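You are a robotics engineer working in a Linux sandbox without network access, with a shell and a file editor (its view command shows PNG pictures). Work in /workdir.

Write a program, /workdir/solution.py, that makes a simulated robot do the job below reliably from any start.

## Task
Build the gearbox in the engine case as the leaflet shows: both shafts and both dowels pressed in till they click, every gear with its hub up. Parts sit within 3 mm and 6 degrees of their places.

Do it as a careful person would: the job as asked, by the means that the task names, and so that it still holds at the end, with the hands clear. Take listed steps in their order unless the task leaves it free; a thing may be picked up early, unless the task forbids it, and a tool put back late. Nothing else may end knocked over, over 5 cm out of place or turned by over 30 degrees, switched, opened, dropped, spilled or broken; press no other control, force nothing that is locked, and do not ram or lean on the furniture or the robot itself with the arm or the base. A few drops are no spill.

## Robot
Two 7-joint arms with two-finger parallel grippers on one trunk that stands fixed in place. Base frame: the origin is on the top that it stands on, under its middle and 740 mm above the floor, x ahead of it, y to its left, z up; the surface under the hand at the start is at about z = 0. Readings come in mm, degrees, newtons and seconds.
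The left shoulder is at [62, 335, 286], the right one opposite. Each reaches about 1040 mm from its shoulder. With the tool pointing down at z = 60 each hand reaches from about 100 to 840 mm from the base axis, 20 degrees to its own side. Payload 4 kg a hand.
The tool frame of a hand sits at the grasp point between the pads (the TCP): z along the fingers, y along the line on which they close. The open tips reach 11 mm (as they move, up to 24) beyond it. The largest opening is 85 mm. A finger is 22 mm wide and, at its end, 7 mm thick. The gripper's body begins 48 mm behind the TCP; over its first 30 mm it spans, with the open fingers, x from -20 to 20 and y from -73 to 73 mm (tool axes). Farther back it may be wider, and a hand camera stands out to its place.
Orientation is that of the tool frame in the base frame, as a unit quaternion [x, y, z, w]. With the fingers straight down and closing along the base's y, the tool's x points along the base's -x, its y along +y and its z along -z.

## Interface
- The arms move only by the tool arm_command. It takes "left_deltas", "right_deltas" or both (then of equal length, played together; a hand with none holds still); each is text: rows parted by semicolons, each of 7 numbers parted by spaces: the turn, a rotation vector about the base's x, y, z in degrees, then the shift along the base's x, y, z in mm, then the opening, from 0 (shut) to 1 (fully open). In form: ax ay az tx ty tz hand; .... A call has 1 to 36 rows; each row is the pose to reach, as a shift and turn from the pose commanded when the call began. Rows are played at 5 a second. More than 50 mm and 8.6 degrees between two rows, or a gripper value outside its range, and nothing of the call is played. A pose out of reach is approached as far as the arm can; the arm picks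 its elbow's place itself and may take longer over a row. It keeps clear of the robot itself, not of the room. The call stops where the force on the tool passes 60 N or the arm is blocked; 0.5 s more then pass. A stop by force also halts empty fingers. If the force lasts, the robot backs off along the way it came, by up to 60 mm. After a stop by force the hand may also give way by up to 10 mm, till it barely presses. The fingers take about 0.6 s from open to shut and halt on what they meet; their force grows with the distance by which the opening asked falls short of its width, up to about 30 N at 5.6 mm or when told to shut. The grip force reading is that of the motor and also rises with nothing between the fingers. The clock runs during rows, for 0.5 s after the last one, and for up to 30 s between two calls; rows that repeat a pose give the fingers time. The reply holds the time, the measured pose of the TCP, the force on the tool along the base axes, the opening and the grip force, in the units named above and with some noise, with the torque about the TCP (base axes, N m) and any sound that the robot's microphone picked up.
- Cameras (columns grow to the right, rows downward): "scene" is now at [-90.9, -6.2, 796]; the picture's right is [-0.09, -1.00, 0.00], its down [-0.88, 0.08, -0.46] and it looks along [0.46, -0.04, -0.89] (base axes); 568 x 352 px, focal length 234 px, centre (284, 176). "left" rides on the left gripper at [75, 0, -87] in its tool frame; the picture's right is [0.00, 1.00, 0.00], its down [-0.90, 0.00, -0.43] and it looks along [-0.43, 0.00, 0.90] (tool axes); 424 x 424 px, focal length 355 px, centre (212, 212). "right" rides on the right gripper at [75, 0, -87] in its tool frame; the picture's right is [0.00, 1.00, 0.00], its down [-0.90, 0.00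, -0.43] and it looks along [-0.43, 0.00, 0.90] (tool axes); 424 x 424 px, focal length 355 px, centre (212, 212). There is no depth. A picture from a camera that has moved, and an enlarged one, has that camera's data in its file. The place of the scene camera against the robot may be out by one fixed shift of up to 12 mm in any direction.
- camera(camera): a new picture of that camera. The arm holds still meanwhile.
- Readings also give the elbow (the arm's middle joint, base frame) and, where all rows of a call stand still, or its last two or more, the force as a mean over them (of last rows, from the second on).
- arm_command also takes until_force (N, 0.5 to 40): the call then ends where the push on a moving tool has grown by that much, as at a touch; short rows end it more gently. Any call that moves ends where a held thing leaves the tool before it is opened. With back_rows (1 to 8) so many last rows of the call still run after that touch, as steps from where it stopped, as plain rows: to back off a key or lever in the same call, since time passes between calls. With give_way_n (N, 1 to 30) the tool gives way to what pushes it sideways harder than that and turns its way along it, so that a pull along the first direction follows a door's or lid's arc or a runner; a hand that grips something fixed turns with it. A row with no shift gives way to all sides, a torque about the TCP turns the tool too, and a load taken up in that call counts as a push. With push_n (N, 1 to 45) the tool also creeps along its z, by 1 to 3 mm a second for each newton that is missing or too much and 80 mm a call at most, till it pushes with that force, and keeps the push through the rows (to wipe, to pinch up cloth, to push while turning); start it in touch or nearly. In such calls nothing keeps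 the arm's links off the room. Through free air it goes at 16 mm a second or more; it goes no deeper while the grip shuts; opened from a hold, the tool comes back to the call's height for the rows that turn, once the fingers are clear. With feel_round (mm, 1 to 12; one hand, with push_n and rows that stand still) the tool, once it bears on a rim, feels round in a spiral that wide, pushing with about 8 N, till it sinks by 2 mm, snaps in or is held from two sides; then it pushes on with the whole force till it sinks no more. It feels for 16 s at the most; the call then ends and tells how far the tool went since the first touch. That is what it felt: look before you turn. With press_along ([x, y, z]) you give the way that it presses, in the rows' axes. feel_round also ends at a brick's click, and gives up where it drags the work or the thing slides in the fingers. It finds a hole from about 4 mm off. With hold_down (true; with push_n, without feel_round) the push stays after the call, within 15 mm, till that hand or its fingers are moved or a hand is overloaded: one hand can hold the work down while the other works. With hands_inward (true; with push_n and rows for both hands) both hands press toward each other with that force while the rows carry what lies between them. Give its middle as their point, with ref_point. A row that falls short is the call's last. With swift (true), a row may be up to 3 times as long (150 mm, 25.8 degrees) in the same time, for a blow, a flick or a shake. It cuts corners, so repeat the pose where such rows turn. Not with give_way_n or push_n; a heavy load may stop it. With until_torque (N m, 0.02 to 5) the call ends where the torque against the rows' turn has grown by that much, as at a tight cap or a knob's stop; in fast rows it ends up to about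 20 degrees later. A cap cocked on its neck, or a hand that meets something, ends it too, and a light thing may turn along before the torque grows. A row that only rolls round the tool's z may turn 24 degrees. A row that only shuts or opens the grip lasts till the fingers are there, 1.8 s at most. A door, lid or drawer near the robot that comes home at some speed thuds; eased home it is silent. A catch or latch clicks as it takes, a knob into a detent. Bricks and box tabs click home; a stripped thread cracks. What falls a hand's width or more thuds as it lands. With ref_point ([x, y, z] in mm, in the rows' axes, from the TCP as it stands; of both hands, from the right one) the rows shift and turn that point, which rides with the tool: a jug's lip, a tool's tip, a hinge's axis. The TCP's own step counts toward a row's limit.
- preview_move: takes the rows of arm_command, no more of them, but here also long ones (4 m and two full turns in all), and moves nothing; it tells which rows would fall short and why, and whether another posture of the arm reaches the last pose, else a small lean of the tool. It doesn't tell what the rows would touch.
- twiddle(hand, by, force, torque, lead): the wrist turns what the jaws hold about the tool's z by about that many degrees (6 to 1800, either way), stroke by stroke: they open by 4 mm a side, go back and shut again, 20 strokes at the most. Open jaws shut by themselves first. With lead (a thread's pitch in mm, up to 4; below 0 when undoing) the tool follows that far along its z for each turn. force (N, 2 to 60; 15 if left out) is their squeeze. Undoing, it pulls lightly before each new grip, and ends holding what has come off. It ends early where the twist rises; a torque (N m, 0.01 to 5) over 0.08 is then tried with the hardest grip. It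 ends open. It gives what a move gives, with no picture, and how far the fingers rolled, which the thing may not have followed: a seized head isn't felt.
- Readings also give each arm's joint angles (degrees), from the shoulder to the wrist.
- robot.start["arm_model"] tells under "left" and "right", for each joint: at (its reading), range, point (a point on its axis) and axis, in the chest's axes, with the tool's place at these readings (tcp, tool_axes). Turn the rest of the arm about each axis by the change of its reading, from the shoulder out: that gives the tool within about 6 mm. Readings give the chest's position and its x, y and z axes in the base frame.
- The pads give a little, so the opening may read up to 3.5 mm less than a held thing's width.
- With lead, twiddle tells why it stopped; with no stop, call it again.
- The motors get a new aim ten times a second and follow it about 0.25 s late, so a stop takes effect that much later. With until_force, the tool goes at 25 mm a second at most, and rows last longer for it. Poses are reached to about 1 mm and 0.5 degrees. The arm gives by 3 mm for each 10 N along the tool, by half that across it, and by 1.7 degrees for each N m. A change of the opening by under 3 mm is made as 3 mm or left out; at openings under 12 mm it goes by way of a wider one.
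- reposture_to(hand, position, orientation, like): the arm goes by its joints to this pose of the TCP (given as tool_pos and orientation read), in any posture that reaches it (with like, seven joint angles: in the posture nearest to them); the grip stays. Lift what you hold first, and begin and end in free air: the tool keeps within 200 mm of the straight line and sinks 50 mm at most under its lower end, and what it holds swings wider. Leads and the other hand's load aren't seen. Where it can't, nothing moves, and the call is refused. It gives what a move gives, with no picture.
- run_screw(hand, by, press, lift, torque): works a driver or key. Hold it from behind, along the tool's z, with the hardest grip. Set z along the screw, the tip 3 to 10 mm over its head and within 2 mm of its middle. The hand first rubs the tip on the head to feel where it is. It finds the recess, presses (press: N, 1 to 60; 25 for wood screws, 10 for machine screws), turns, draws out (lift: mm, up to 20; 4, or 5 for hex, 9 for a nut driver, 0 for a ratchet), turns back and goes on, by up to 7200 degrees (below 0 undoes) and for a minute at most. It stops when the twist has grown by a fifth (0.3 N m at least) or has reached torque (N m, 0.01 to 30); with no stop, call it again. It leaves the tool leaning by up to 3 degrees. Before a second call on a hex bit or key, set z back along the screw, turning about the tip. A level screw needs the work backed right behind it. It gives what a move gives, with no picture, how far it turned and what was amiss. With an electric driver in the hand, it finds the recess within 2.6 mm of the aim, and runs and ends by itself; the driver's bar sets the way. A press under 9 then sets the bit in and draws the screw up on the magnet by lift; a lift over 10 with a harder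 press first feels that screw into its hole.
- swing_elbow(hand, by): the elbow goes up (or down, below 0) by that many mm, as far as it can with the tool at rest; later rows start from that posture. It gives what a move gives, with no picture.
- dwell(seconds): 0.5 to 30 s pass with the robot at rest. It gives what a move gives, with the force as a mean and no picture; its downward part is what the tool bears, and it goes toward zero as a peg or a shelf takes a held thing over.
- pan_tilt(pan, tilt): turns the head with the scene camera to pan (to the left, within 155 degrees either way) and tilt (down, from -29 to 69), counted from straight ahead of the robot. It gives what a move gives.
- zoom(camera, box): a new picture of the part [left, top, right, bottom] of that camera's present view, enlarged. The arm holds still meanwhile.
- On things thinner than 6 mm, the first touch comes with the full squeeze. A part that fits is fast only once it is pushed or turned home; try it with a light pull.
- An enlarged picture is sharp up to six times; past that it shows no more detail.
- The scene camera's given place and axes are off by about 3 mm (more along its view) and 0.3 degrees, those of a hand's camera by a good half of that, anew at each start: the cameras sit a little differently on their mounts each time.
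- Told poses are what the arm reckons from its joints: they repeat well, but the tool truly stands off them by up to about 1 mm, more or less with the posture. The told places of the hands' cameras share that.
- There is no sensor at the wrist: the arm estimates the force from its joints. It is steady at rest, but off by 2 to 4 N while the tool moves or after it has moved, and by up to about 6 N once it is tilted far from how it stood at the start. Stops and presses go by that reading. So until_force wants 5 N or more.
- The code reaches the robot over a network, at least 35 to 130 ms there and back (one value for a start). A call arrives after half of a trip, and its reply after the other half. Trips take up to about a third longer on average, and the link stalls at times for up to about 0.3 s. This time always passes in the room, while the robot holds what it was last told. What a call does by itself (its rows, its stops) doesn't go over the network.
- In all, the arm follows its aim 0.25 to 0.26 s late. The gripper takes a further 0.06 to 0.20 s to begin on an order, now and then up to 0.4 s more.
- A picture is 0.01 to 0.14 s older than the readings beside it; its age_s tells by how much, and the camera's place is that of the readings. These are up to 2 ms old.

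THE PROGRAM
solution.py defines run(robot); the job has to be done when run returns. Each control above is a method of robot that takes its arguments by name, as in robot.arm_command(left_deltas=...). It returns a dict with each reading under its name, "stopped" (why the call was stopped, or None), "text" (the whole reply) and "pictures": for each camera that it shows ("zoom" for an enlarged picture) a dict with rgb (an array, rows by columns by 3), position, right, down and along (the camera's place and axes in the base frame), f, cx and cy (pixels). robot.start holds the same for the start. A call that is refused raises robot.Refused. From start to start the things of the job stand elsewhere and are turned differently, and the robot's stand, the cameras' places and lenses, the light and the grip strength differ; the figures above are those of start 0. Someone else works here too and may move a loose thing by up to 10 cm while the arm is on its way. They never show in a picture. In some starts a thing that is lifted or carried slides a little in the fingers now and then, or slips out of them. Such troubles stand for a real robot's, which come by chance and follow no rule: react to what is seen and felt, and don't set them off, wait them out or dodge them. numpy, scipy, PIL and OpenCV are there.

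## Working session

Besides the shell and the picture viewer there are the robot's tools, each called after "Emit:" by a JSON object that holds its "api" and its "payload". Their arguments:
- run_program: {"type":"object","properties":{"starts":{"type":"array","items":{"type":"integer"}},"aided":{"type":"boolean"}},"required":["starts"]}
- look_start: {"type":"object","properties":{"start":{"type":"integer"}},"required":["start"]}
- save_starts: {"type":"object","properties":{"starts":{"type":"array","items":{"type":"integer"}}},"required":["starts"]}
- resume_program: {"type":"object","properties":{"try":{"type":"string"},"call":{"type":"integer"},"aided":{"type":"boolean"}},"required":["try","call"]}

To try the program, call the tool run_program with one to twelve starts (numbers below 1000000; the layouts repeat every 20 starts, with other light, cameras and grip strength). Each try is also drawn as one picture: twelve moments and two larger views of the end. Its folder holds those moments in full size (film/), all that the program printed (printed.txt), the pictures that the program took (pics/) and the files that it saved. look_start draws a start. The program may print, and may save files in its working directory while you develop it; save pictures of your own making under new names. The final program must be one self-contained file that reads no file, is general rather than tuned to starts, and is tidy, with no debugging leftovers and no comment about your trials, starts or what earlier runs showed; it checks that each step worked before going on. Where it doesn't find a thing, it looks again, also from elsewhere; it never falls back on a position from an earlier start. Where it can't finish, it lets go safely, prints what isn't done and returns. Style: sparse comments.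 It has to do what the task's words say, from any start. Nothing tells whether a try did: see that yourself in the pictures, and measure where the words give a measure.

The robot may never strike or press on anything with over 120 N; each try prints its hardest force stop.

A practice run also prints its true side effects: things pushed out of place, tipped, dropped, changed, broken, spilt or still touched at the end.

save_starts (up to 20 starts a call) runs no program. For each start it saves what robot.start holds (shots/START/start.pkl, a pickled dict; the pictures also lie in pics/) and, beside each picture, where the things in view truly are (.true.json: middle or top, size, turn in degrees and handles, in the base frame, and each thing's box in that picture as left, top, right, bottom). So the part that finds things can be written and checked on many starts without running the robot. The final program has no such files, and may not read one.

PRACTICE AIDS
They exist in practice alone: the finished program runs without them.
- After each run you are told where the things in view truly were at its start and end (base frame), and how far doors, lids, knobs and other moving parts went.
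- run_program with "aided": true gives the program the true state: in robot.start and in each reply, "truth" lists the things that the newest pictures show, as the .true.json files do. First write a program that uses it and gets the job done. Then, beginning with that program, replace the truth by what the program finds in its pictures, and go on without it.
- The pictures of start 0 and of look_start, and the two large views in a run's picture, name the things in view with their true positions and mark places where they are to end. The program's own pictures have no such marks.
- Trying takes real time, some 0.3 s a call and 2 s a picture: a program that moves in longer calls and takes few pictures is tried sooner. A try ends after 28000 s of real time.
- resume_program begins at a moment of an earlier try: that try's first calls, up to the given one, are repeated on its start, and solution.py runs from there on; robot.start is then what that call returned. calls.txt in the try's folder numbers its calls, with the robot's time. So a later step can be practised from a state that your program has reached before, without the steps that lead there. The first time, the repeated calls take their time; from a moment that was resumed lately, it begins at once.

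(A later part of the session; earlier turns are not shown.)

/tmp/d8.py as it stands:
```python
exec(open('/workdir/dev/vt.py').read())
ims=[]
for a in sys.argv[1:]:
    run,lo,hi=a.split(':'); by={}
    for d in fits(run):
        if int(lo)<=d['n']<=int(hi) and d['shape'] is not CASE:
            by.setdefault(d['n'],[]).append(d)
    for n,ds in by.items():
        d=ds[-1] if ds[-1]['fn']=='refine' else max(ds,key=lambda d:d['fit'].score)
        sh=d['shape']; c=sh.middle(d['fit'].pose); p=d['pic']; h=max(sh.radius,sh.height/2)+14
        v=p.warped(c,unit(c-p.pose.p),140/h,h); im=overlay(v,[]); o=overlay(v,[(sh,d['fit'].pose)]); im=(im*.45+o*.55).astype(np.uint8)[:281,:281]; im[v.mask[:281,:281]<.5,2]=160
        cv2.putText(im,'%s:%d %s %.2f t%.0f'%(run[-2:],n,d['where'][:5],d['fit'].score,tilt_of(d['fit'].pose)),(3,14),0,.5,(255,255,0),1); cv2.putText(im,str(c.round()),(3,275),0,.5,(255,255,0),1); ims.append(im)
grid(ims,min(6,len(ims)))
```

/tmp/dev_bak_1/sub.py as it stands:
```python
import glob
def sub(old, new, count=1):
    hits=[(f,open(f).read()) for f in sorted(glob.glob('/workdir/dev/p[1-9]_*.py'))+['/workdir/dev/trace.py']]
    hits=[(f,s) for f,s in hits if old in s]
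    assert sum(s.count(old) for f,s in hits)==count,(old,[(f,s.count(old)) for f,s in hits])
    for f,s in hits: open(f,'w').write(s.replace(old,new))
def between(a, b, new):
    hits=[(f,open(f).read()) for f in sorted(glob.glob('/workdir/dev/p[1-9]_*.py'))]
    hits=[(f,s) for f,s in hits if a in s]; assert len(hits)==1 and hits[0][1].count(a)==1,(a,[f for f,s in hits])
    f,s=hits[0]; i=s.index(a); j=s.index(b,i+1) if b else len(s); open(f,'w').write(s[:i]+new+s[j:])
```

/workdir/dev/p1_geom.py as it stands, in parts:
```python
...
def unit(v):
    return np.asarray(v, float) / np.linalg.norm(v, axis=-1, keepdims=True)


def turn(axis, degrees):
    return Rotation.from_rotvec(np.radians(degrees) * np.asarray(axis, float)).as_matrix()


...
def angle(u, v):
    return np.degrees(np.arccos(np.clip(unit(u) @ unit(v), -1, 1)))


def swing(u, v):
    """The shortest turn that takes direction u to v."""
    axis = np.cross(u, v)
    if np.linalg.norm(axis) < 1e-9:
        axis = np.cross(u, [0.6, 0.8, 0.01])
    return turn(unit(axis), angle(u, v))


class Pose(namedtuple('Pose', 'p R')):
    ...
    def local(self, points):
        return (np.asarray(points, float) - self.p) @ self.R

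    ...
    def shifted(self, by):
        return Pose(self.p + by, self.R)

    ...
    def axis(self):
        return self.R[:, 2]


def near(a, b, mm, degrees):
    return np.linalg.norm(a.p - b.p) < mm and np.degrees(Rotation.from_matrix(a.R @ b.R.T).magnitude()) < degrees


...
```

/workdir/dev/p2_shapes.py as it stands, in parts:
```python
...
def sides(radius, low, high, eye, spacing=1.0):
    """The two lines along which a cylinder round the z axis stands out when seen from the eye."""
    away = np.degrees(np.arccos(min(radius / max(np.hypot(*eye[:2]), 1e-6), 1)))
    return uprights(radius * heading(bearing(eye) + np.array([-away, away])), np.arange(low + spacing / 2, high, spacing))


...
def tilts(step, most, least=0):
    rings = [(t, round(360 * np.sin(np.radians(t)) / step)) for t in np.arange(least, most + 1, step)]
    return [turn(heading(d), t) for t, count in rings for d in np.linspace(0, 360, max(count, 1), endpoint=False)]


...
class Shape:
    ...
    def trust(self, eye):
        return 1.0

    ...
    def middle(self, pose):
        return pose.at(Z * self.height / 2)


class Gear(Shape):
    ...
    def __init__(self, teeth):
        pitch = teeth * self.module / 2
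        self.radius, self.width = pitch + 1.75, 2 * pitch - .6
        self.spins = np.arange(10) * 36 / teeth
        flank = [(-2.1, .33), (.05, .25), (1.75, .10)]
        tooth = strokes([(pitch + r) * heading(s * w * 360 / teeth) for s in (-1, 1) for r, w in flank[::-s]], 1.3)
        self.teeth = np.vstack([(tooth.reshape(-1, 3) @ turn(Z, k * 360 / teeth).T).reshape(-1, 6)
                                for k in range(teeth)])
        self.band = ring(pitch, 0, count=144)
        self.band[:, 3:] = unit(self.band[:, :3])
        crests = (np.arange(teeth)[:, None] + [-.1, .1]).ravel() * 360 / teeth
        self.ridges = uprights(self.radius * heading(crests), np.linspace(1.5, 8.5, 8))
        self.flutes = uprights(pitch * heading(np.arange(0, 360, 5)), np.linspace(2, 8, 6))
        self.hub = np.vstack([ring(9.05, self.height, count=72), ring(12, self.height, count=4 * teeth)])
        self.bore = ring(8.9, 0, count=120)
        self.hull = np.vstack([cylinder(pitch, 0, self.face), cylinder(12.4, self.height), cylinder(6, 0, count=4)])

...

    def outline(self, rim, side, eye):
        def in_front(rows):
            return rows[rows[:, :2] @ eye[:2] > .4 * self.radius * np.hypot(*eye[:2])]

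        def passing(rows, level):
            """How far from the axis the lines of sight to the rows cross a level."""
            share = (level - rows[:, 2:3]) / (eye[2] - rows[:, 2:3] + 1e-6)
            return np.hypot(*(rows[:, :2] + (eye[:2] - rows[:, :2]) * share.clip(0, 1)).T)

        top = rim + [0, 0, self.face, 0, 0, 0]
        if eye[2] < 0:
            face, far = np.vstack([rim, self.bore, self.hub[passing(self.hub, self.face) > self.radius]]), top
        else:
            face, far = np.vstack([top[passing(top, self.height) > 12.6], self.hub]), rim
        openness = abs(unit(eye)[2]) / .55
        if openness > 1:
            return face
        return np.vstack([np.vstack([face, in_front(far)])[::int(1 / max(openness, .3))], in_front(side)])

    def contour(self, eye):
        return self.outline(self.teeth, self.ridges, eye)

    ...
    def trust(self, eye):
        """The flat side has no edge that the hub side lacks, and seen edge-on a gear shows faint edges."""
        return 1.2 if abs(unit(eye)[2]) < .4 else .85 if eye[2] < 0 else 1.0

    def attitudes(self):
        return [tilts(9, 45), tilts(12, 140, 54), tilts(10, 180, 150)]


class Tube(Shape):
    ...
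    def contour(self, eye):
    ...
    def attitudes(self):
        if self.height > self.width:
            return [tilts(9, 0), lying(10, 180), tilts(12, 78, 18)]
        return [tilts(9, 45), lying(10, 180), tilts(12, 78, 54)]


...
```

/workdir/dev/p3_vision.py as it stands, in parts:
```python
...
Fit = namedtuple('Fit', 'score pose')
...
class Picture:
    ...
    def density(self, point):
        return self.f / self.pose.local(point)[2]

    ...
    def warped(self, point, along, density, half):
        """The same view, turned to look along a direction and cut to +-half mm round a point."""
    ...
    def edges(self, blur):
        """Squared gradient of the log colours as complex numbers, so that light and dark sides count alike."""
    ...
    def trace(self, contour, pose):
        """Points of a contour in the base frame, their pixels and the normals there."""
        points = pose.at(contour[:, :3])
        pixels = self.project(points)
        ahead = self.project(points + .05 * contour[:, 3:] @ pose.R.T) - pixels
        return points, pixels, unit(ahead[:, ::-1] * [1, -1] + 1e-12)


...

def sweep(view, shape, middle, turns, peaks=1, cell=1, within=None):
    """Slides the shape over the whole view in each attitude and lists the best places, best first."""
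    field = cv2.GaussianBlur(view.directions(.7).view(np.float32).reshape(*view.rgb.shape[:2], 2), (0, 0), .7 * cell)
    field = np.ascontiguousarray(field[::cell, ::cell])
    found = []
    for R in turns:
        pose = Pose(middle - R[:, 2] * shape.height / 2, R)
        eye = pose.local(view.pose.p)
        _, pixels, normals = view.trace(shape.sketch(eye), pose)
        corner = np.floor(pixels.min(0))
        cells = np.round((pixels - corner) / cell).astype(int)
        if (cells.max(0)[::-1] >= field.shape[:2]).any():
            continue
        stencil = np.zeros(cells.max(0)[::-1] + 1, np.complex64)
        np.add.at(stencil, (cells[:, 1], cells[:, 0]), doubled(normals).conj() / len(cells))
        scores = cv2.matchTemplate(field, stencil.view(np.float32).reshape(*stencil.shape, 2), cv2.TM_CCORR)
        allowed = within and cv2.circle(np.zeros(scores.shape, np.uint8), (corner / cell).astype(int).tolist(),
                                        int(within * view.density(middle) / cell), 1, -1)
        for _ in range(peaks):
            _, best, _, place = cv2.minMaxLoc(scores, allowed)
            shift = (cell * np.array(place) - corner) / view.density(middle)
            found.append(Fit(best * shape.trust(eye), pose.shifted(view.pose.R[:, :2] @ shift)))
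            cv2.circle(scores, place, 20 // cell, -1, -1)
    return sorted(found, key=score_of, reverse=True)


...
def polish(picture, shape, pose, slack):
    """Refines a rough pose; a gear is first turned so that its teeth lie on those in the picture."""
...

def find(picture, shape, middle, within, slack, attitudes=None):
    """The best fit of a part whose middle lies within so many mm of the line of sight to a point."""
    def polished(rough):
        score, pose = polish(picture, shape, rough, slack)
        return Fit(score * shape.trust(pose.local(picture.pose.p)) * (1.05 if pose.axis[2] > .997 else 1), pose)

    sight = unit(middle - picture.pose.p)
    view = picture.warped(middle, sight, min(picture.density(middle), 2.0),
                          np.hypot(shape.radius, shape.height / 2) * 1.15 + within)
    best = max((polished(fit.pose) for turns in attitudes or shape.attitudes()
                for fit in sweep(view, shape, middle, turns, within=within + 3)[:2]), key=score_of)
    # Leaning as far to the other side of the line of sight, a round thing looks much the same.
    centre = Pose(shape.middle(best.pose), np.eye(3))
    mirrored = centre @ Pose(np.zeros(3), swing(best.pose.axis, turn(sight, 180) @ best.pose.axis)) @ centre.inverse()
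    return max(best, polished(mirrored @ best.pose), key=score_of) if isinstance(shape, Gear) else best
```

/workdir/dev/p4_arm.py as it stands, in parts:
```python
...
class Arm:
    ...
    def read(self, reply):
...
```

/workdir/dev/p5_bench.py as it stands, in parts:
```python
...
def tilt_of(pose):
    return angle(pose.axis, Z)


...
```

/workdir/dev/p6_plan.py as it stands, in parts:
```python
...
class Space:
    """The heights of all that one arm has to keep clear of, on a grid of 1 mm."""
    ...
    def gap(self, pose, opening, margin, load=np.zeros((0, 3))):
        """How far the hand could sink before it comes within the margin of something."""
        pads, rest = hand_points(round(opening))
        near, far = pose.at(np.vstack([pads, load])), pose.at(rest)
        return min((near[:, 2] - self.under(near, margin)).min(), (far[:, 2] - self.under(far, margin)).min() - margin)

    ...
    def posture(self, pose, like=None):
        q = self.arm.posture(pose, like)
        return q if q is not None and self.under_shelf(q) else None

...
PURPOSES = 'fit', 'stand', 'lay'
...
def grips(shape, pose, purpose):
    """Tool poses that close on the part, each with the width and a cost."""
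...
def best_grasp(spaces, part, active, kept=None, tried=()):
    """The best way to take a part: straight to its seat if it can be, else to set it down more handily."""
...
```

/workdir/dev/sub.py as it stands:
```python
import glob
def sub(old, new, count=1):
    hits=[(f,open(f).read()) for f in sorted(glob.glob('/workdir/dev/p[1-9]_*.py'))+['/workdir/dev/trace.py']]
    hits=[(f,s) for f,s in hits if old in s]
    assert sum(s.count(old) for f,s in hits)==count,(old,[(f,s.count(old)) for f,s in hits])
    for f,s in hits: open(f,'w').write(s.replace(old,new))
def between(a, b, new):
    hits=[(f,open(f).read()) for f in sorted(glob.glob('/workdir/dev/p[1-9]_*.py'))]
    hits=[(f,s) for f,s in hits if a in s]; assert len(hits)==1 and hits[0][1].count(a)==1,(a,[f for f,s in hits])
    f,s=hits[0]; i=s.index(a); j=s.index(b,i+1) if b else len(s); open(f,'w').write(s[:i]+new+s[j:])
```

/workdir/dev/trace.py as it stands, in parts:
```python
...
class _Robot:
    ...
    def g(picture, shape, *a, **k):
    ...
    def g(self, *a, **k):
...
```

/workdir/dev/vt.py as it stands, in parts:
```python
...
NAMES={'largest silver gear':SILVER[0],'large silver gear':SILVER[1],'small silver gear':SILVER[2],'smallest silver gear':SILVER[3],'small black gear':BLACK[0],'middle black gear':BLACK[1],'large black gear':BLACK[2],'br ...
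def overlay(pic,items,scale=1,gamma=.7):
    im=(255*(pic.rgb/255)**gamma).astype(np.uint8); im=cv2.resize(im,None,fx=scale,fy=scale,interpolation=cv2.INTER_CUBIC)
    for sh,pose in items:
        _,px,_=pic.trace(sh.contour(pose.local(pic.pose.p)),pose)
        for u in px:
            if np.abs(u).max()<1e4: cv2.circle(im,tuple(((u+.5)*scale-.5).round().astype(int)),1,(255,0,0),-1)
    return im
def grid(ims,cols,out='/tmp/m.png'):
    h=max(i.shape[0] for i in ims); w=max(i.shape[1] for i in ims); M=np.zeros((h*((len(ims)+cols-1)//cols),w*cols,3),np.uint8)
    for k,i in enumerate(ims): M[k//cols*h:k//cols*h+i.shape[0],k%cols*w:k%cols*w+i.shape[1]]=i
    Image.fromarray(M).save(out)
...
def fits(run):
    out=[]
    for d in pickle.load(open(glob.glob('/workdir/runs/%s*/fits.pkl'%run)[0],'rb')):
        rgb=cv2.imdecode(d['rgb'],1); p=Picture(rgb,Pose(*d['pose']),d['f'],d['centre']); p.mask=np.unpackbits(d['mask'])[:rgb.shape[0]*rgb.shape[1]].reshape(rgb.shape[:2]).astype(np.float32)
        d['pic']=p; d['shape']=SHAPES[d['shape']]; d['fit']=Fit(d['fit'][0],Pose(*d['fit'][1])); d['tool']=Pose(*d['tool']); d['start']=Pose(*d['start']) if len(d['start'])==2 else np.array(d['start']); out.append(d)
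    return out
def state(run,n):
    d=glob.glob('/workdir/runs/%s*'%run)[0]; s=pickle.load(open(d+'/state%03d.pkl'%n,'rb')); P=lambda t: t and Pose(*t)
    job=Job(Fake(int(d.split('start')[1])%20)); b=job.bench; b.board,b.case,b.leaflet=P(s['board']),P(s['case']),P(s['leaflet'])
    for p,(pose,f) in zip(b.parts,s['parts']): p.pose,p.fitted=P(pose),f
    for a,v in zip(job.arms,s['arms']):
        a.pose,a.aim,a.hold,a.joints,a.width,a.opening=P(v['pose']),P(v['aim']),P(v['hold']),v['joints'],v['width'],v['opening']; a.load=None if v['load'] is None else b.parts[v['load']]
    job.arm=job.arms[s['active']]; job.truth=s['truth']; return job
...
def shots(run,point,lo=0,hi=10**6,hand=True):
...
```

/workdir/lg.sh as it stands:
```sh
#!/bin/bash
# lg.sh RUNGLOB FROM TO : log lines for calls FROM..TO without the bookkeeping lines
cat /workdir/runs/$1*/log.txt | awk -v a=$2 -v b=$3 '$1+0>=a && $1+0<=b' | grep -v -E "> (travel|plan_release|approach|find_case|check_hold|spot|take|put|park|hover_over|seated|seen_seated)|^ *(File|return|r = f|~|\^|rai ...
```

View /tmp/m.png

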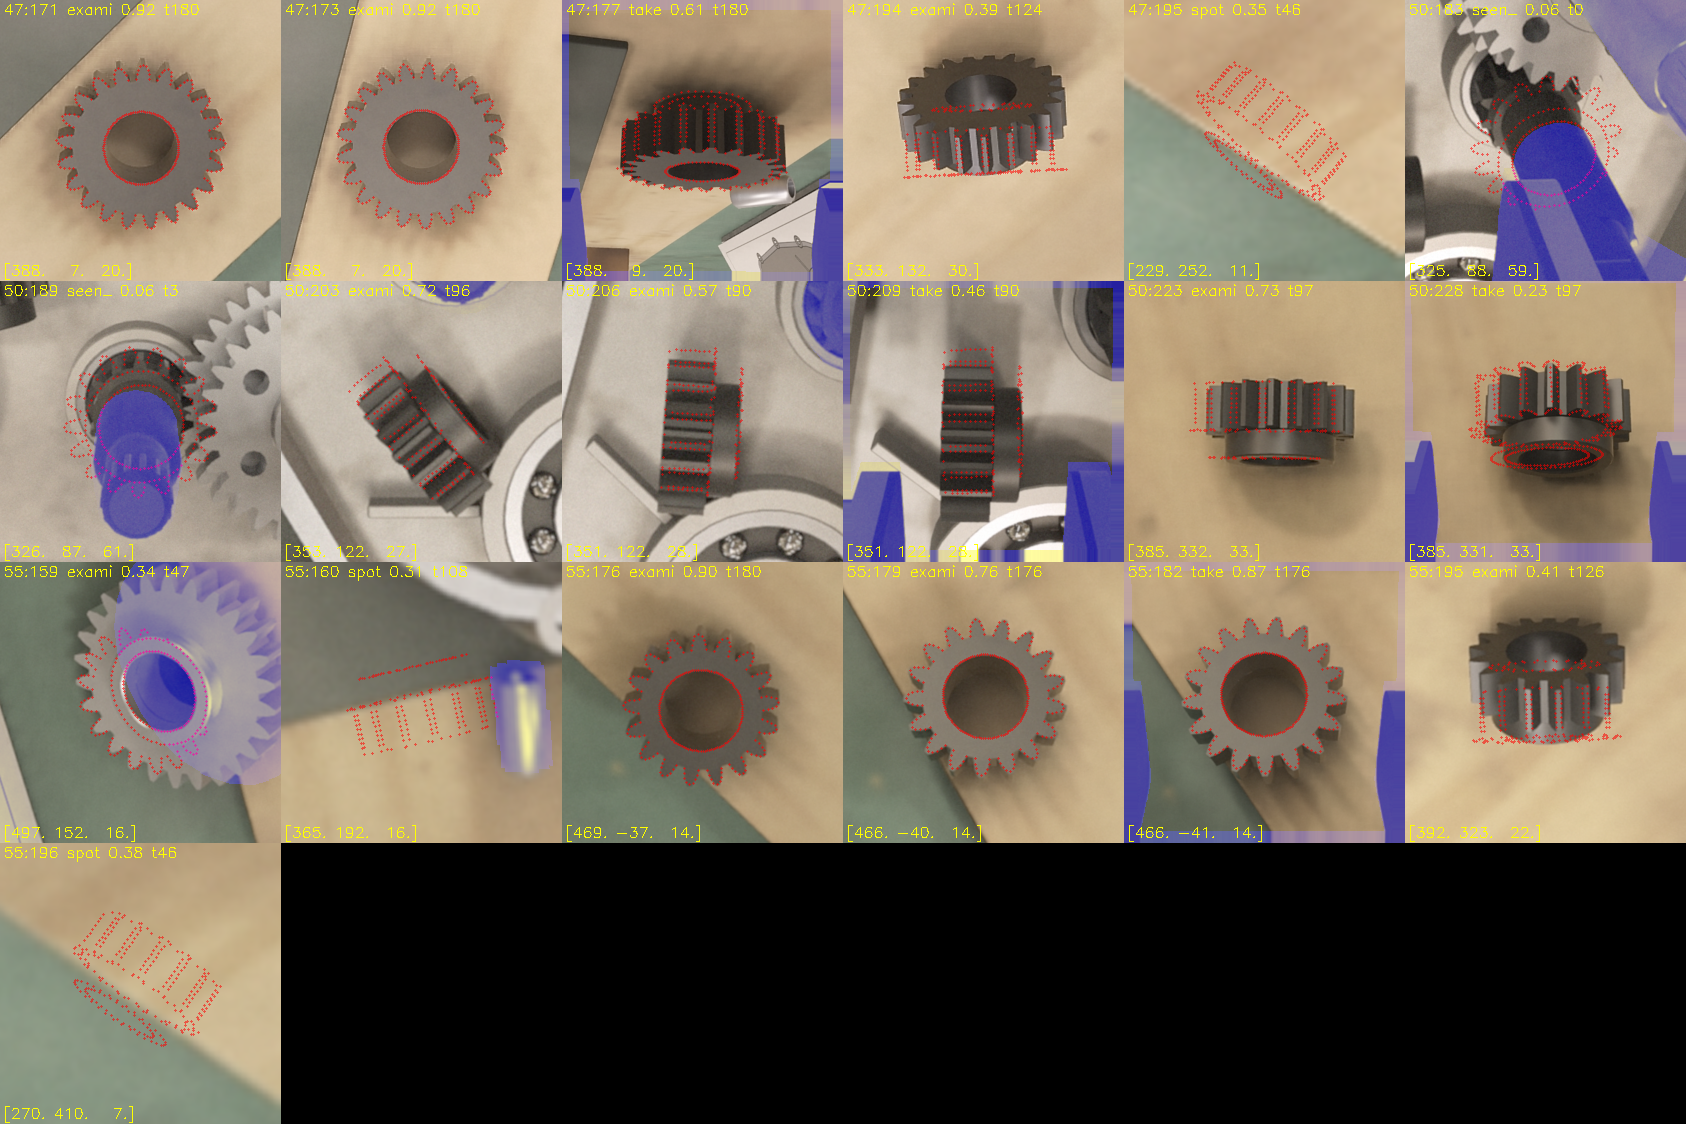

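```bash
cd /workdir && cat > /tmp/e8.py <<'E'
exec(open('/workdir/dev/sub.py').read())
between('    def outline(self, rim, side, eye):','    def contour(self, eye):\n        return self.outline(self.teeth','''    def outline(self, rim, side, eye):
        def in_front(rows, least):
            return rows[unit(rows[:, :2]) @ unit(eye[:2]) > least]

        def passing(rows, level):
            """How far from the axis the lines of sight to the rows cross a level."""
            share = (level - rows[:, 2:3]) / (eye[2] - rows[:, 2:3] + 1e-6)
            return np.hypot(*(rows[:, :2] + (eye[:2] - rows[:, :2]) * share.clip(0, 1)).T)

        top = rim + [0, 0, self.face, 0, 0, 0]
        openness = abs(unit(eye - Z * self.face / 2)[2])
        hub = np.vstack([self.hub, sides(12.4, self.face, self.height, eye, .25)]) if openness < .7 else self.hub
        if eye[2] < 0:
            face, far = np.vstack([rim, self.bore, hub[passing(hub, self.face) > self.radius]]), top
        else:
            face, far = np.vstack([top[passing(top, self.height) > 12.6], hub]), rim
        if openness > .7:
            return face
        return np.vstack([face, in_front(far, .2), in_front(side, .15)])

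''')
sub('''        """The flat side has no edge that the hub side lacks, and seen edge-on a gear shows faint edges."""
        return 1.2 if abs(unit(eye)[2]) < .4 else .85 if eye[2] < 0 else 1.0''','''        """Seen from its flat side a gear has no edge that the hub side lacks."""
        return .85 if unit(eye)[2] < -.7 else 1.0''')
sub("np.linspace(1.5, 8.5, 8))","np.linspace(1.5, 8.5, 6))")
sub("np.linspace(2, 8, 6))","np.linspace(2, 8, 4))")
sub('''def sweep(view''','''def extent(pixels, density):
    """A weight for the length of a contour: of two that fit as well, the one that explains more is likelier."""
    return np.sqrt(len(np.unique(np.round(pixels / density) @ [1, 1j])))


def sweep(view''')
sub('''            found.append(Fit(best * shape.trust(eye), pose''','''            found.append(Fit(best * weight, pose''')
sub('''        allowed = within and''','''        weight = shape.trust(eye) * extent(pixels, view.density(middle))
        allowed = within and''')
between('def find(picture, shape, middle','','''def find(picture, shape, middle, within, slack, attitudes=None):
    """The best fit of a part whose middle lies within so many mm of the line of sight to a point."""
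    def merit(fit):
        eye = fit.pose.local(picture.pose.p)
        pixels = picture.trace(shape.contour(eye), fit.pose)[1]
        level = 1.05 if fit.pose.axis[2] > .997 else 1
        return fit.score * level * shape.trust(eye) * extent(pixels, picture.density(fit.pose.p))

    sight = unit(middle - picture.pose.p)
    view = picture.warped(middle, sight, min(picture.density(middle), 2.0),
                          np.hypot(shape.radius, shape.height / 2) * 1.15 + within)
    best = max((polish(picture, shape, fit.pose, slack) for turns in attitudes or shape.attitudes()
                for fit in sweep(view, shape, middle, turns, within=within + 3)[:2]), key=merit)
    if isinstance(shape, Gear):
        # Leaning as far to the other side of the line of sight, a round thing looks much the same.
        mirrored = pivoted(best.pose, shape.middle(best.pose), swing(best.pose.axis, turn(sight, 180) @ best.pose.axis))
        best = max(best, polish(picture, shape, mirrored, slack), key=merit)
    return best
''')
sub('''def near(a, b, mm, degrees):''','''def pivoted(pose, point, R):
    return Pose(point + R @ (pose.p - point), R @ pose.R)


def near(a, b, mm, degrees):''')
sub('''        return [tilts(9, 45), tilts(12, 140, 54), tilts(10, 180, 150)]''','''        return [tilts(9, 45), tilts(12, 78, 54), tilts(10, 90, 90), tilts(12, 138, 102), tilts(10, 180, 150)]''')
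E
python3 /tmp/e8.py; cat > /tmp/d9.py <<'E'
exec(open('/workdir/dev/vt.py').read())
inv={id(v):k for k,v in NAMES.items()}
ims=[]; t0=time.time(); k=0
for run in sys.argv[1:]:
    seen=set()
    for d in fits(run):
        sh=d['shape']
        if d['where'] not in('examine','spot') or d['fn']!='find' or d['n'] in seen or not isinstance(sh,Gear): continue
        ts=[t for t in d['truth'] if t['name']==inv[id(sh)]]
        if not ts or np.linalg.norm(ts[0]['centre']-d['start'])>25 or not 7<ts[0]['tilt']<172: continue
        seen.add(d['n']); t=ts[0]; p=d['pic']
        if p.density(d['start'])<2.2: continue
        f=max((find(p,sh,d['start']+o*unit(d['start']-p.pose.p),14,[4,4,3,5,5,5]) for o in (0,-10,10)),key=score_of); c=sh.middle(f.pose); k+=1
        e=c-t['centre']; print(run,d['n'],'%.2f (%.2f)'%(f.score,d['fit'].score),e.round(1),'t%.0f/%.0f'%(tilt_of(f.pose),t['tilt']),'open %.2f'%unit(f.pose.local(p.pose.p))[2])
        h=sh.radius+14; v=p.warped(c,unit(c-p.pose.p),140/h,h); im=(overlay(v,[])*.45+overlay(v,[(sh,f.pose)])*.55).astype(np.uint8)[:281,:281]
        cv2.putText(im,'%s:%d %.2f t%.0f/%.0f'%(run[-2:],d['n'],f.score,tilt_of(f.pose),t['tilt']),(3,14),0,.5,(255,255,0),1); ims.append(im)
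print((time.time()-t0)/k/3); grid(ims[:24],6)
E
python3 /tmp/d9.py 025_start47 025_start50 025_start55 025_start46 025_start52
```

```text
025_start47 194 0.75 (0.34) [-0.2  0.  -1.5] t90/90 open -0.50
025_start47 212 0.63 (0.79) [ 0.6 -1.7 -6.4] t90/90 open 0.23
025_start50 78 0.89 (0.87) [1.  0.3 0.1] t12/13 open 0.92
025_start50 154 0.87 (0.87) [1.5 0.9 1.3] t44/44 open 0.98
025_start50 203 0.49 (0.72) [ 0.4  0.6 -2. ] t91/90 open 0.14
025_start50 206 0.60 (0.78) [ -0.7   2.1 -10.8] t88/90 open 0.05
025_start50 223 0.58 (0.73) [0.4 1.  2.4] t97/90 open 0.05
025_start50 246 0.58 (0.79) [0.9 0.6 3.4] t97/90 open 0.05
025_start50 267 0.58 (0.84) [0.5 0.1 7.8] t97/90 open 0.04
025_start55 115 0.93 (0.93) [0.3 1.  0.7] t22/23 open 0.97
025_start55 195 0.68 (0.37) [-0.9  2.2 -2.9] t89/90 open -0.48
025_start55 210 0.56 (0.65) [-0.   2.2 -4.6] t90/90 open -0.11
025_start55 213 0.57 (0.74) [ 1.   2.9 -6.3] t89/90 open -0.09
025_start46 129 0.64 (0.70) [ 0.  -0.2 -1.4] t36/36 open 0.68
025_start52 103 0.75 (0.75) [-0.4  0.5 -0.6] t18/18 open 0.91
025_start52 112 0.83 (0.83) [ 0.2  0.9 -1.1] t18/18 open 0.91
025_start52 131 0.95 (0.95) [-0.2  0.2 -0.3] t15/15 open 0.96
025_start52 175 0.68 (0.70) [ 3.   2.3 -3.2] t35/35 open 0.43
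025_start52 218 0.82 (0.82) [ 0.5  0.6 -0.9] t29/29 open 0.75
025_start52 270 0.85 (0.85) [-1.2  0.9 -1.4] t23/24 open 0.81
025_start52 346 0.60 (0.60) [ 0.6 -0.6 -1.7] t42/43 open 0.65
025_start52 349 0.61 (0.62) [ 0.8  0.3 -1.8] t42/43 open 0.60
0.848349903569077
```

```bash
cd /workdir && python3 /tmp/d8.py 025_start54:340:465 025_start52:540:612 025_start48:275:368; ./lg.sh 025_start54 345 367 170; ./lg.sh 025_start52 542 553 170
```

```text
345 608.6 . rep r [ 371.8 -335.1 285.4] az80 t0.6 F [1.3 2.6 0.2] w 47.5 
346 611.8 . rep r [ 149.2 -475.4 280. ] az-20 t0.2 F [ 2.1 0.2 -0.2] w 47.5 
347 612.8 . arm r [ 149.5 -475.4 280. ] az-20 t0.1 F [ 2.1 0.3 -0.2] w 47.5 
354 613.9 > search first dowel
355 619.8 . rep r [ 366.5 -335.1 294.9] az65 t0.6 F [ 1.1 -1.2 0. ] w 47.5 
356 623.5 . rep r [303.8 38.4 262.9] az150 t0.2 F [ 1.1 -1.5 1. ] w 47.5 
357 625.0 . arm r [304.1 38.2 262.8] az150 t0.2 F [ 1.2 -1.5 0.9] w 85.3 
357 625.0 > examine first dowel
358 625.0 ~ find 0.45 [288.8 47.4 39.5] moved [-2.6 1.5 -1.4] tilt 88.6
358 625.0 ~ find 0.60 [283.8 31.9 51.5] moved [ -7.6 -13.9 -1.5] tilt 74.1
358 625.0 = True TRUE [319.0, 40.0, 38.0] t90 err [-35.2 -8.1 13.5]
358 625.0 first dowel (array([283.8, 31.9, 51.5]), 74)
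358 625.0 second dowel (array([438.6, 47.2, 17.5]), 93)
358 625.0 case [325.3 -62.5 14. ] scene [-0. 2.2 -8.9] lens [array([ 73.2, 0.7, -84.5]), array([ 76.9, 0.6, -88.2])]
358 625.0 > advance first dowel
359 628.4 . arm r [305. 29.8 124.1] az148 t30.9 F [ 0.7 -0.6 -0.6] w 44.0 
359 628.4 > examine first dowel
360 628.4 ~ find 0.59 [287.6 34.2 55. ] moved [3.8 2.3 3.5] tilt 92.5
360 628.4 ~ find 0.60 [287.8 34.2 55.9] moved [ 3.3 0.7 -5.4] tilt 95.2
360 628.4 ~ find 0.53 [295.5 41.4 37.1] moved [12.3 11.1 -4.6] tilt 100.8
360 628.4 = True TRUE [319.0, 40.0, 38.0] t90 err [-31.2 -5.8 17.9]
361 631.4 . arm r [304.3 29.1 139.9] az148 t30.9 F [ 2.5 -0.5 -1.8] w 24.0 
362 634.3 . rep r [256.9 -21.9 96.2] az143 t29.8 F [ 0.8 0.6 -0.3] w 24.0 
363 637.2 . rep r [258.9 50.4 129.5] az151 t50.3 F [0.4 0. 2.2] w 24.0 
364 638.3 . arm r [259.1 50.3 120.9] az151 t50.2 F [2.2 0.2 2. ] w 24.0 
364 638.3 = grasp 12.6 right [272.4 42.7 75.5] w 10 open 24
365 639.7 . arm r [259.1 50.1 88.3] az151 t50.2 F [2.4 1.8 3.6] w 24.0 
366 639.7 ~ polish 0.11 [287.9 34.1 56. ] moved [ 0.1 -0.2 0. ] tilt 95.2
366 639.7 TROUBLE the first dowel has been moved
366 639.7 > recover first dowel
367 641.2 . arm r [259.2 50. 88.3] az151 t50.2 F [1.8 2.4 1.6] w 34.0 
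367 641.2 > survey 
542 950.4 . rep r [366.2 -7. 246.7] az135 t0.1 F [0.2 0.3 0.3] w 34.7 
543 951.8 . arm r [367. -7. 246.9] az135 t0.0 F [0.5 1.7 0.6] w 85.3 
543 951.8 > examine second dowel
544 951.8 ~ find 0.72 [362. 7.9 24.3] moved [-2. 4.2 0.3] tilt 93.8
544 951.8 ~ refine 0.68 [362.2 7.8 23. ] moved [0. 0.1 0. ] tilt 90.0
544 951.8 = True TRUE [362.0, 8.0, 24.0] t90 err [ 0.2 -0.2 -1. ]
544 951.8 second dowel (array([362.2, 7.8, 23. ]), 90)
544 951.8 case [325.7 -62.1 14. ] scene [ -2.3 1.6 -12. ] lens [array([ 74.4, -0.7, -85.3]), array([ 75.6, -0.3, -86.3])]
544 951.8 > advance second dowel
545 955.6 . arm r [372.7 -3.4 233.1] az135 t0.0 F [-0.4 1.4 0.6] w 85.3 
545 955.6 > examine second dowel
546 955.6 ~ find 0.74 [361.9 7.9 24.3] moved [-0.3 0. 1.3] tilt 95.3
546 955.6 = True TRUE [362.0, 8.0, 24.0] t90 err [-0. -0.2 -0. ]
547 962.3 . rep r [380.4 5.6 161.9] az69 t15.0 F [0.3 0.8 1.1] w 85.3 
548 966.0 . rep r [379.8 9.5 91. ] az5 t29.8 F [-0.4 1.4 1.9] w 85.3 
549 967.4 . arm r [379.8 9.5 91.1] az5 t29.8 F [-0.5 1.4 1.8] w 30.9 
549 967.4 = grasp 29.4 right [369.5 8.5 54. ] w 23 open 30
550 968.6 . arm r [379.2 9.5 71.4] az5 t29.8 F [-0.9 1.7 1.9] w 30.9 
551 968.6 ~ polish 0.37 [361.3 8.3 24. ] moved [-0.7 0.5 0. ] tilt 95.2
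552 970.6 . arm r {'uf': 8} [368.1 9.6 53.7] az5 t29.8 F [1. 1.3 0.9] w 30.9 
553 972.0 . arm r [368.4 8.7 54.2] az5 t29.8 F [0.3 1.8 0.4] w 0.0 
553 972.0 TROUBLE the second dowel is not between the fingers
553 972.0 > recover second dowel
```

View /tmp/m.png

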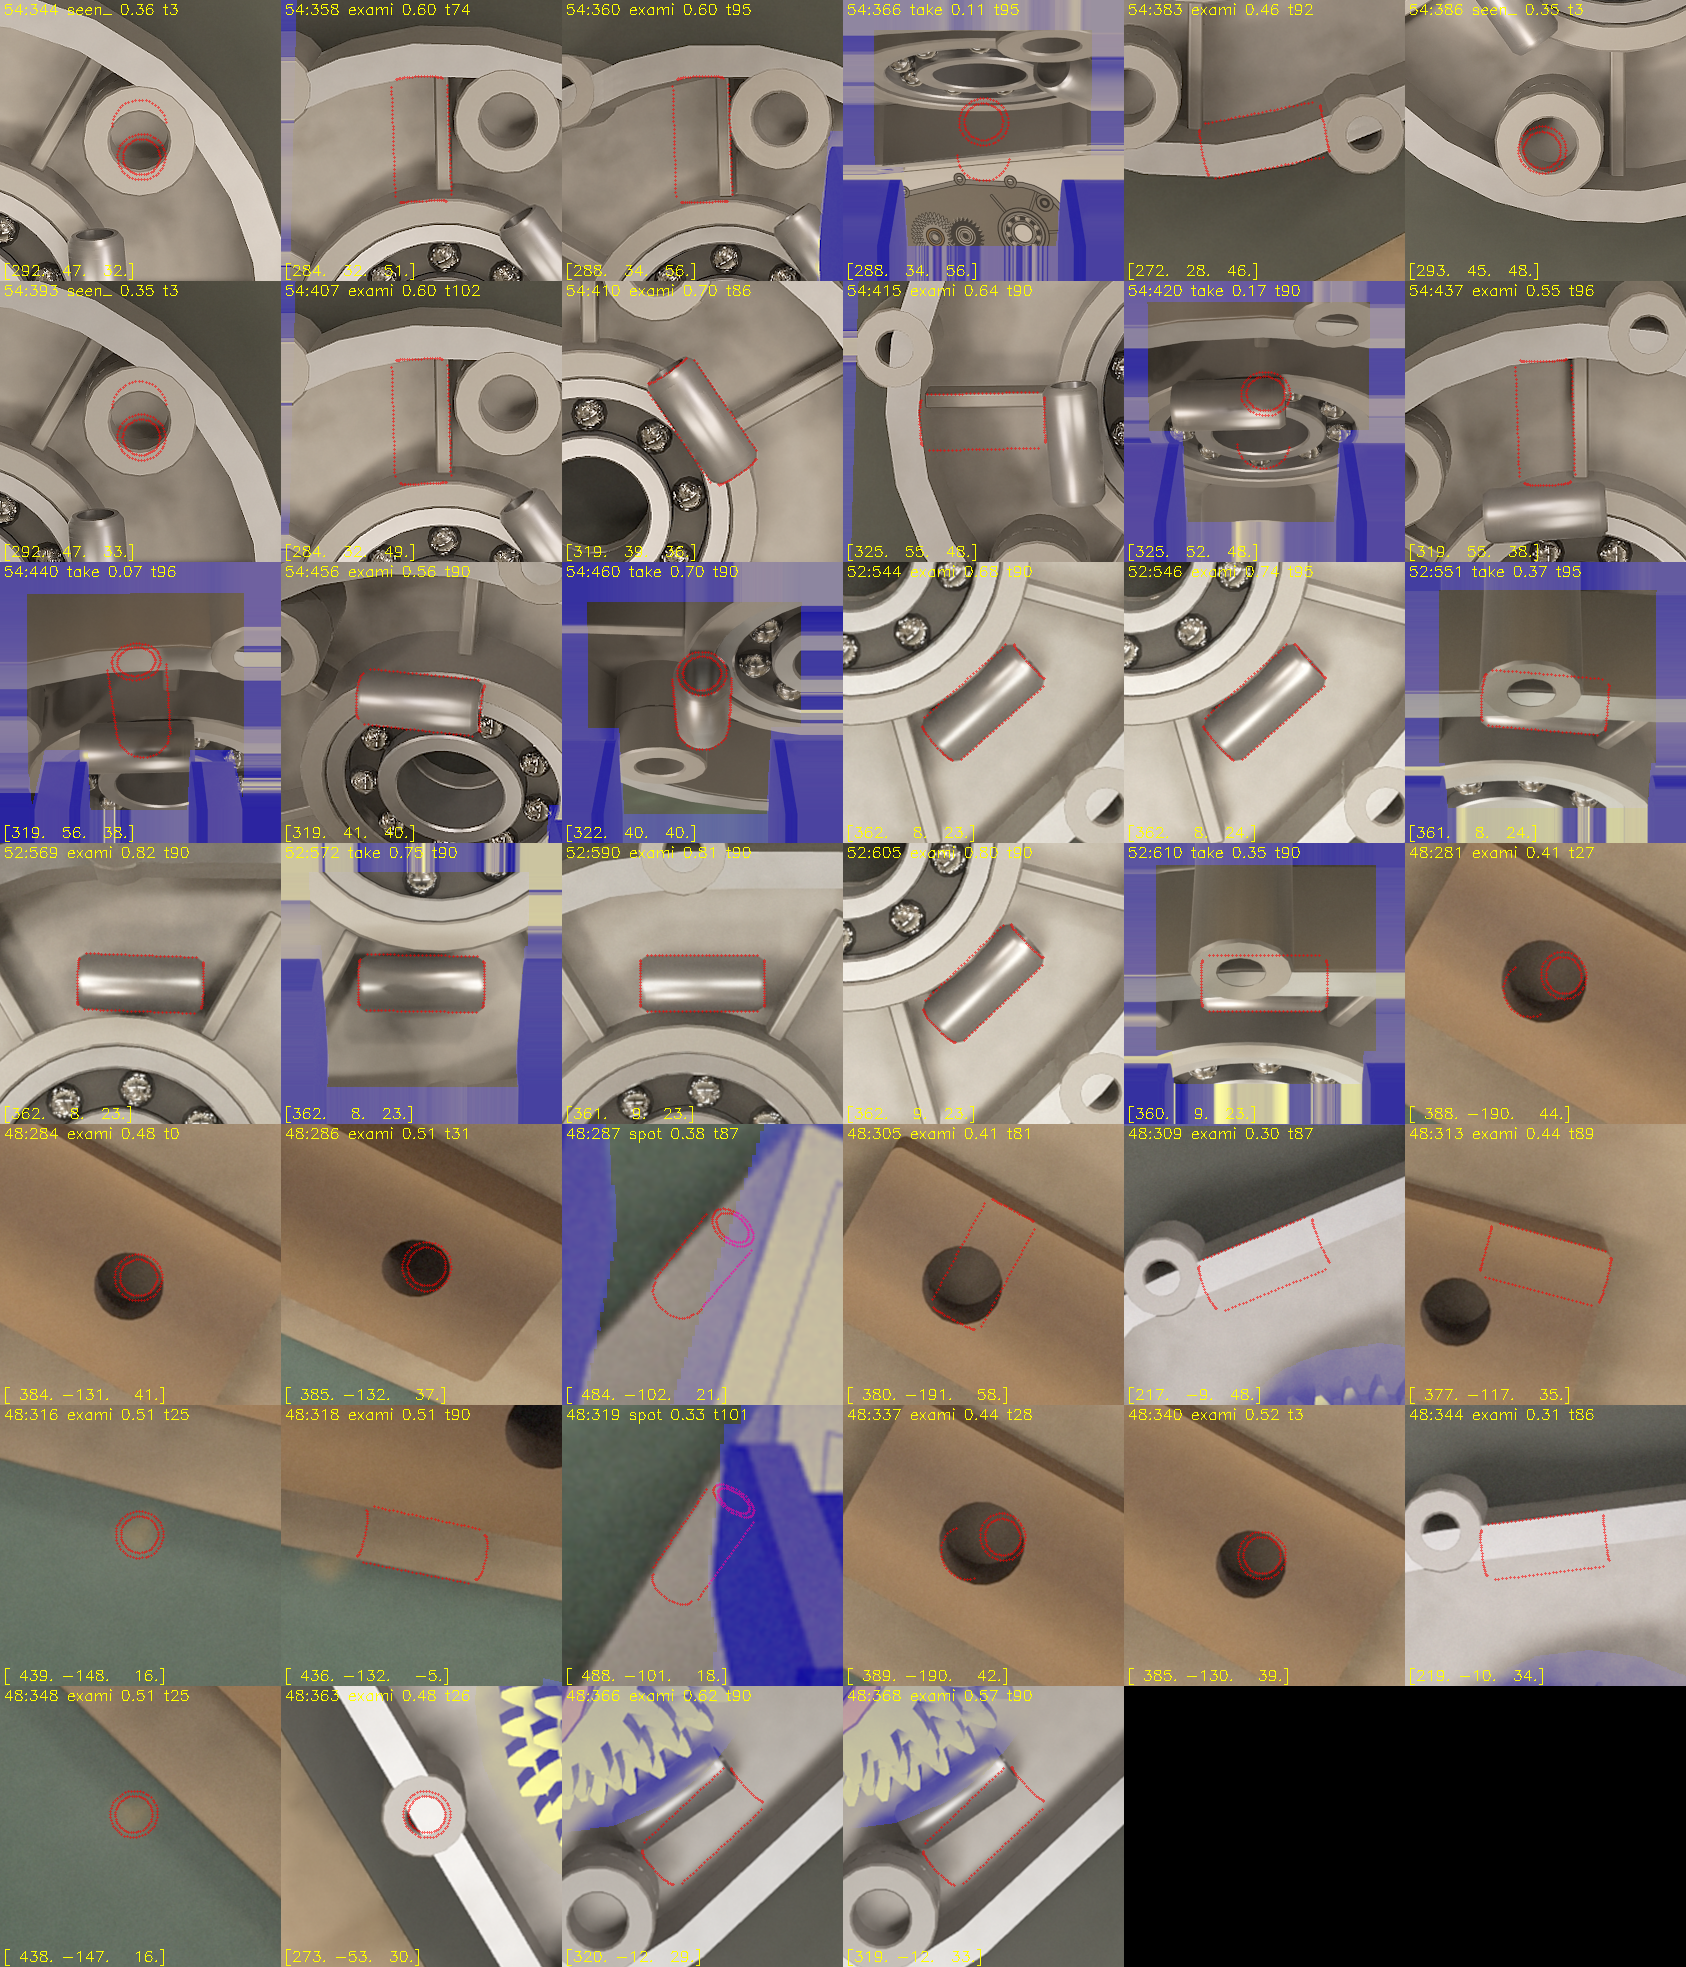

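```bash
cd /workdir && grep -h "TRUE" runs/025_start50/log.txt | sed -n '/^20[3-9]/p' | cut -c1-110; cat > /tmp/d10.py <<'E'
exec(open('/workdir/dev/vt.py').read())
import collections
ims=[]
for a in sys.argv[1:]:
    run,n,pi=a.split(':'); job=state(run,int(n)); b=job.bench; part=b.parts[int(pi)]; sh=part.shape
    print(run,part.name,b.case.local(sh.middle(part.pose)),'axis',b.case.R.T@part.pose.axis,[ (t['centre'],t['tilt']) for t in job.truth if t['name']==part.name])
    sp=Space(b,job.arm,[part])
    for purpose in PURPOSES:
        best=[]
        for pose,w,c in grips(sh,part.pose,purpose):
            best.append((min(sp.gap(pose,w,1),sp.gap(pose,w+4,1)),sp.gap(pose.shifted(-20*pose.axis),w+4,1),w,c,angle(pose.axis,-Z),sp.posture(pose) is not None))
        best.sort(reverse=True); print(purpose,len(best),[np.round(x,1).tolist() for x in best[:3]])
    t=time.time(); g=best_grasp([Space(b,a,[part]) for a in job.arms],part,job.arm); print('->',g and (round(g.cost,1),g.arm.side,g.width,g.opening,round(angle(g.pose.axis,-Z))),'%.1fs'%(time.time()-t))
    c=sh.middle(part.pose); S=[p for m,p in shots(run,c,int(n)-3,int(n))]
    if S: v=S[-1].warped(c,unit(c-S[-1].pose.p),4,50); ims.append(overlay(v,[(sh,part.pose)]))
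grid(ims,4)
E
python3 /tmp/d10.py 025_start46:264:6 025_start49:231:9
```

```text
203 367.8      = True TRUE [351.0, 125.0, 33.0] t90 err [ 2.2 -2.9 -6. ]
206 375.1       = True TRUE [351.0, 125.0, 33.0] t90 err [ 0.5 -2.8 -5.3]
025_start46 middle black gear [  7.17 -42.97  12.  ] axis [-0. -0. -1.] [([234.0, 31.0, 27.0], 180)]
fit 0 []
stand 0 []
lay 216 [[-11.7, 4.8, 36.2, 26.8, 15.0, 1.0], [-11.7, 4.8, 36.2, 26.8, 15.0, 1.0], [-15.0, -1.0, 36.2, 6.6, 55.0, 0.0]]
-> None 1.0s
025_start49 bronze bush [-73.42 -46.46  15.91] axis [ 0.32  0.95 -0.  ] [([279.0, 11.0, 31.0], 90)]
fit 36 [[-23.4, -812.9, 23.8, 1.0, 55.9, 1.0], [-23.4, -6.7, 23.8, 1.0, 55.9, 1.0], [-23.6, -3.0, 23.8, 1.0, 36.7, 1.0]]
stand 36 [[-23.4, -812.9, 23.8, 1.0, 55.9, 1.0], [-23.4, -6.7, 23.8, 1.0, 55.9, 1.0], [-23.6, -3.0, 23.8, 1.0, 36.7, 1.0]]
lay 648 [[-1.7, 19.2, 11.0, 11.6, 19.1, 1.0], [-1.7, 19.2, 11.0, 11.6, 19.1, 1.0], [-1.7, 17.2, 11.0, 14.2, 32.1, 1.0]]
-> None 1.2s
```

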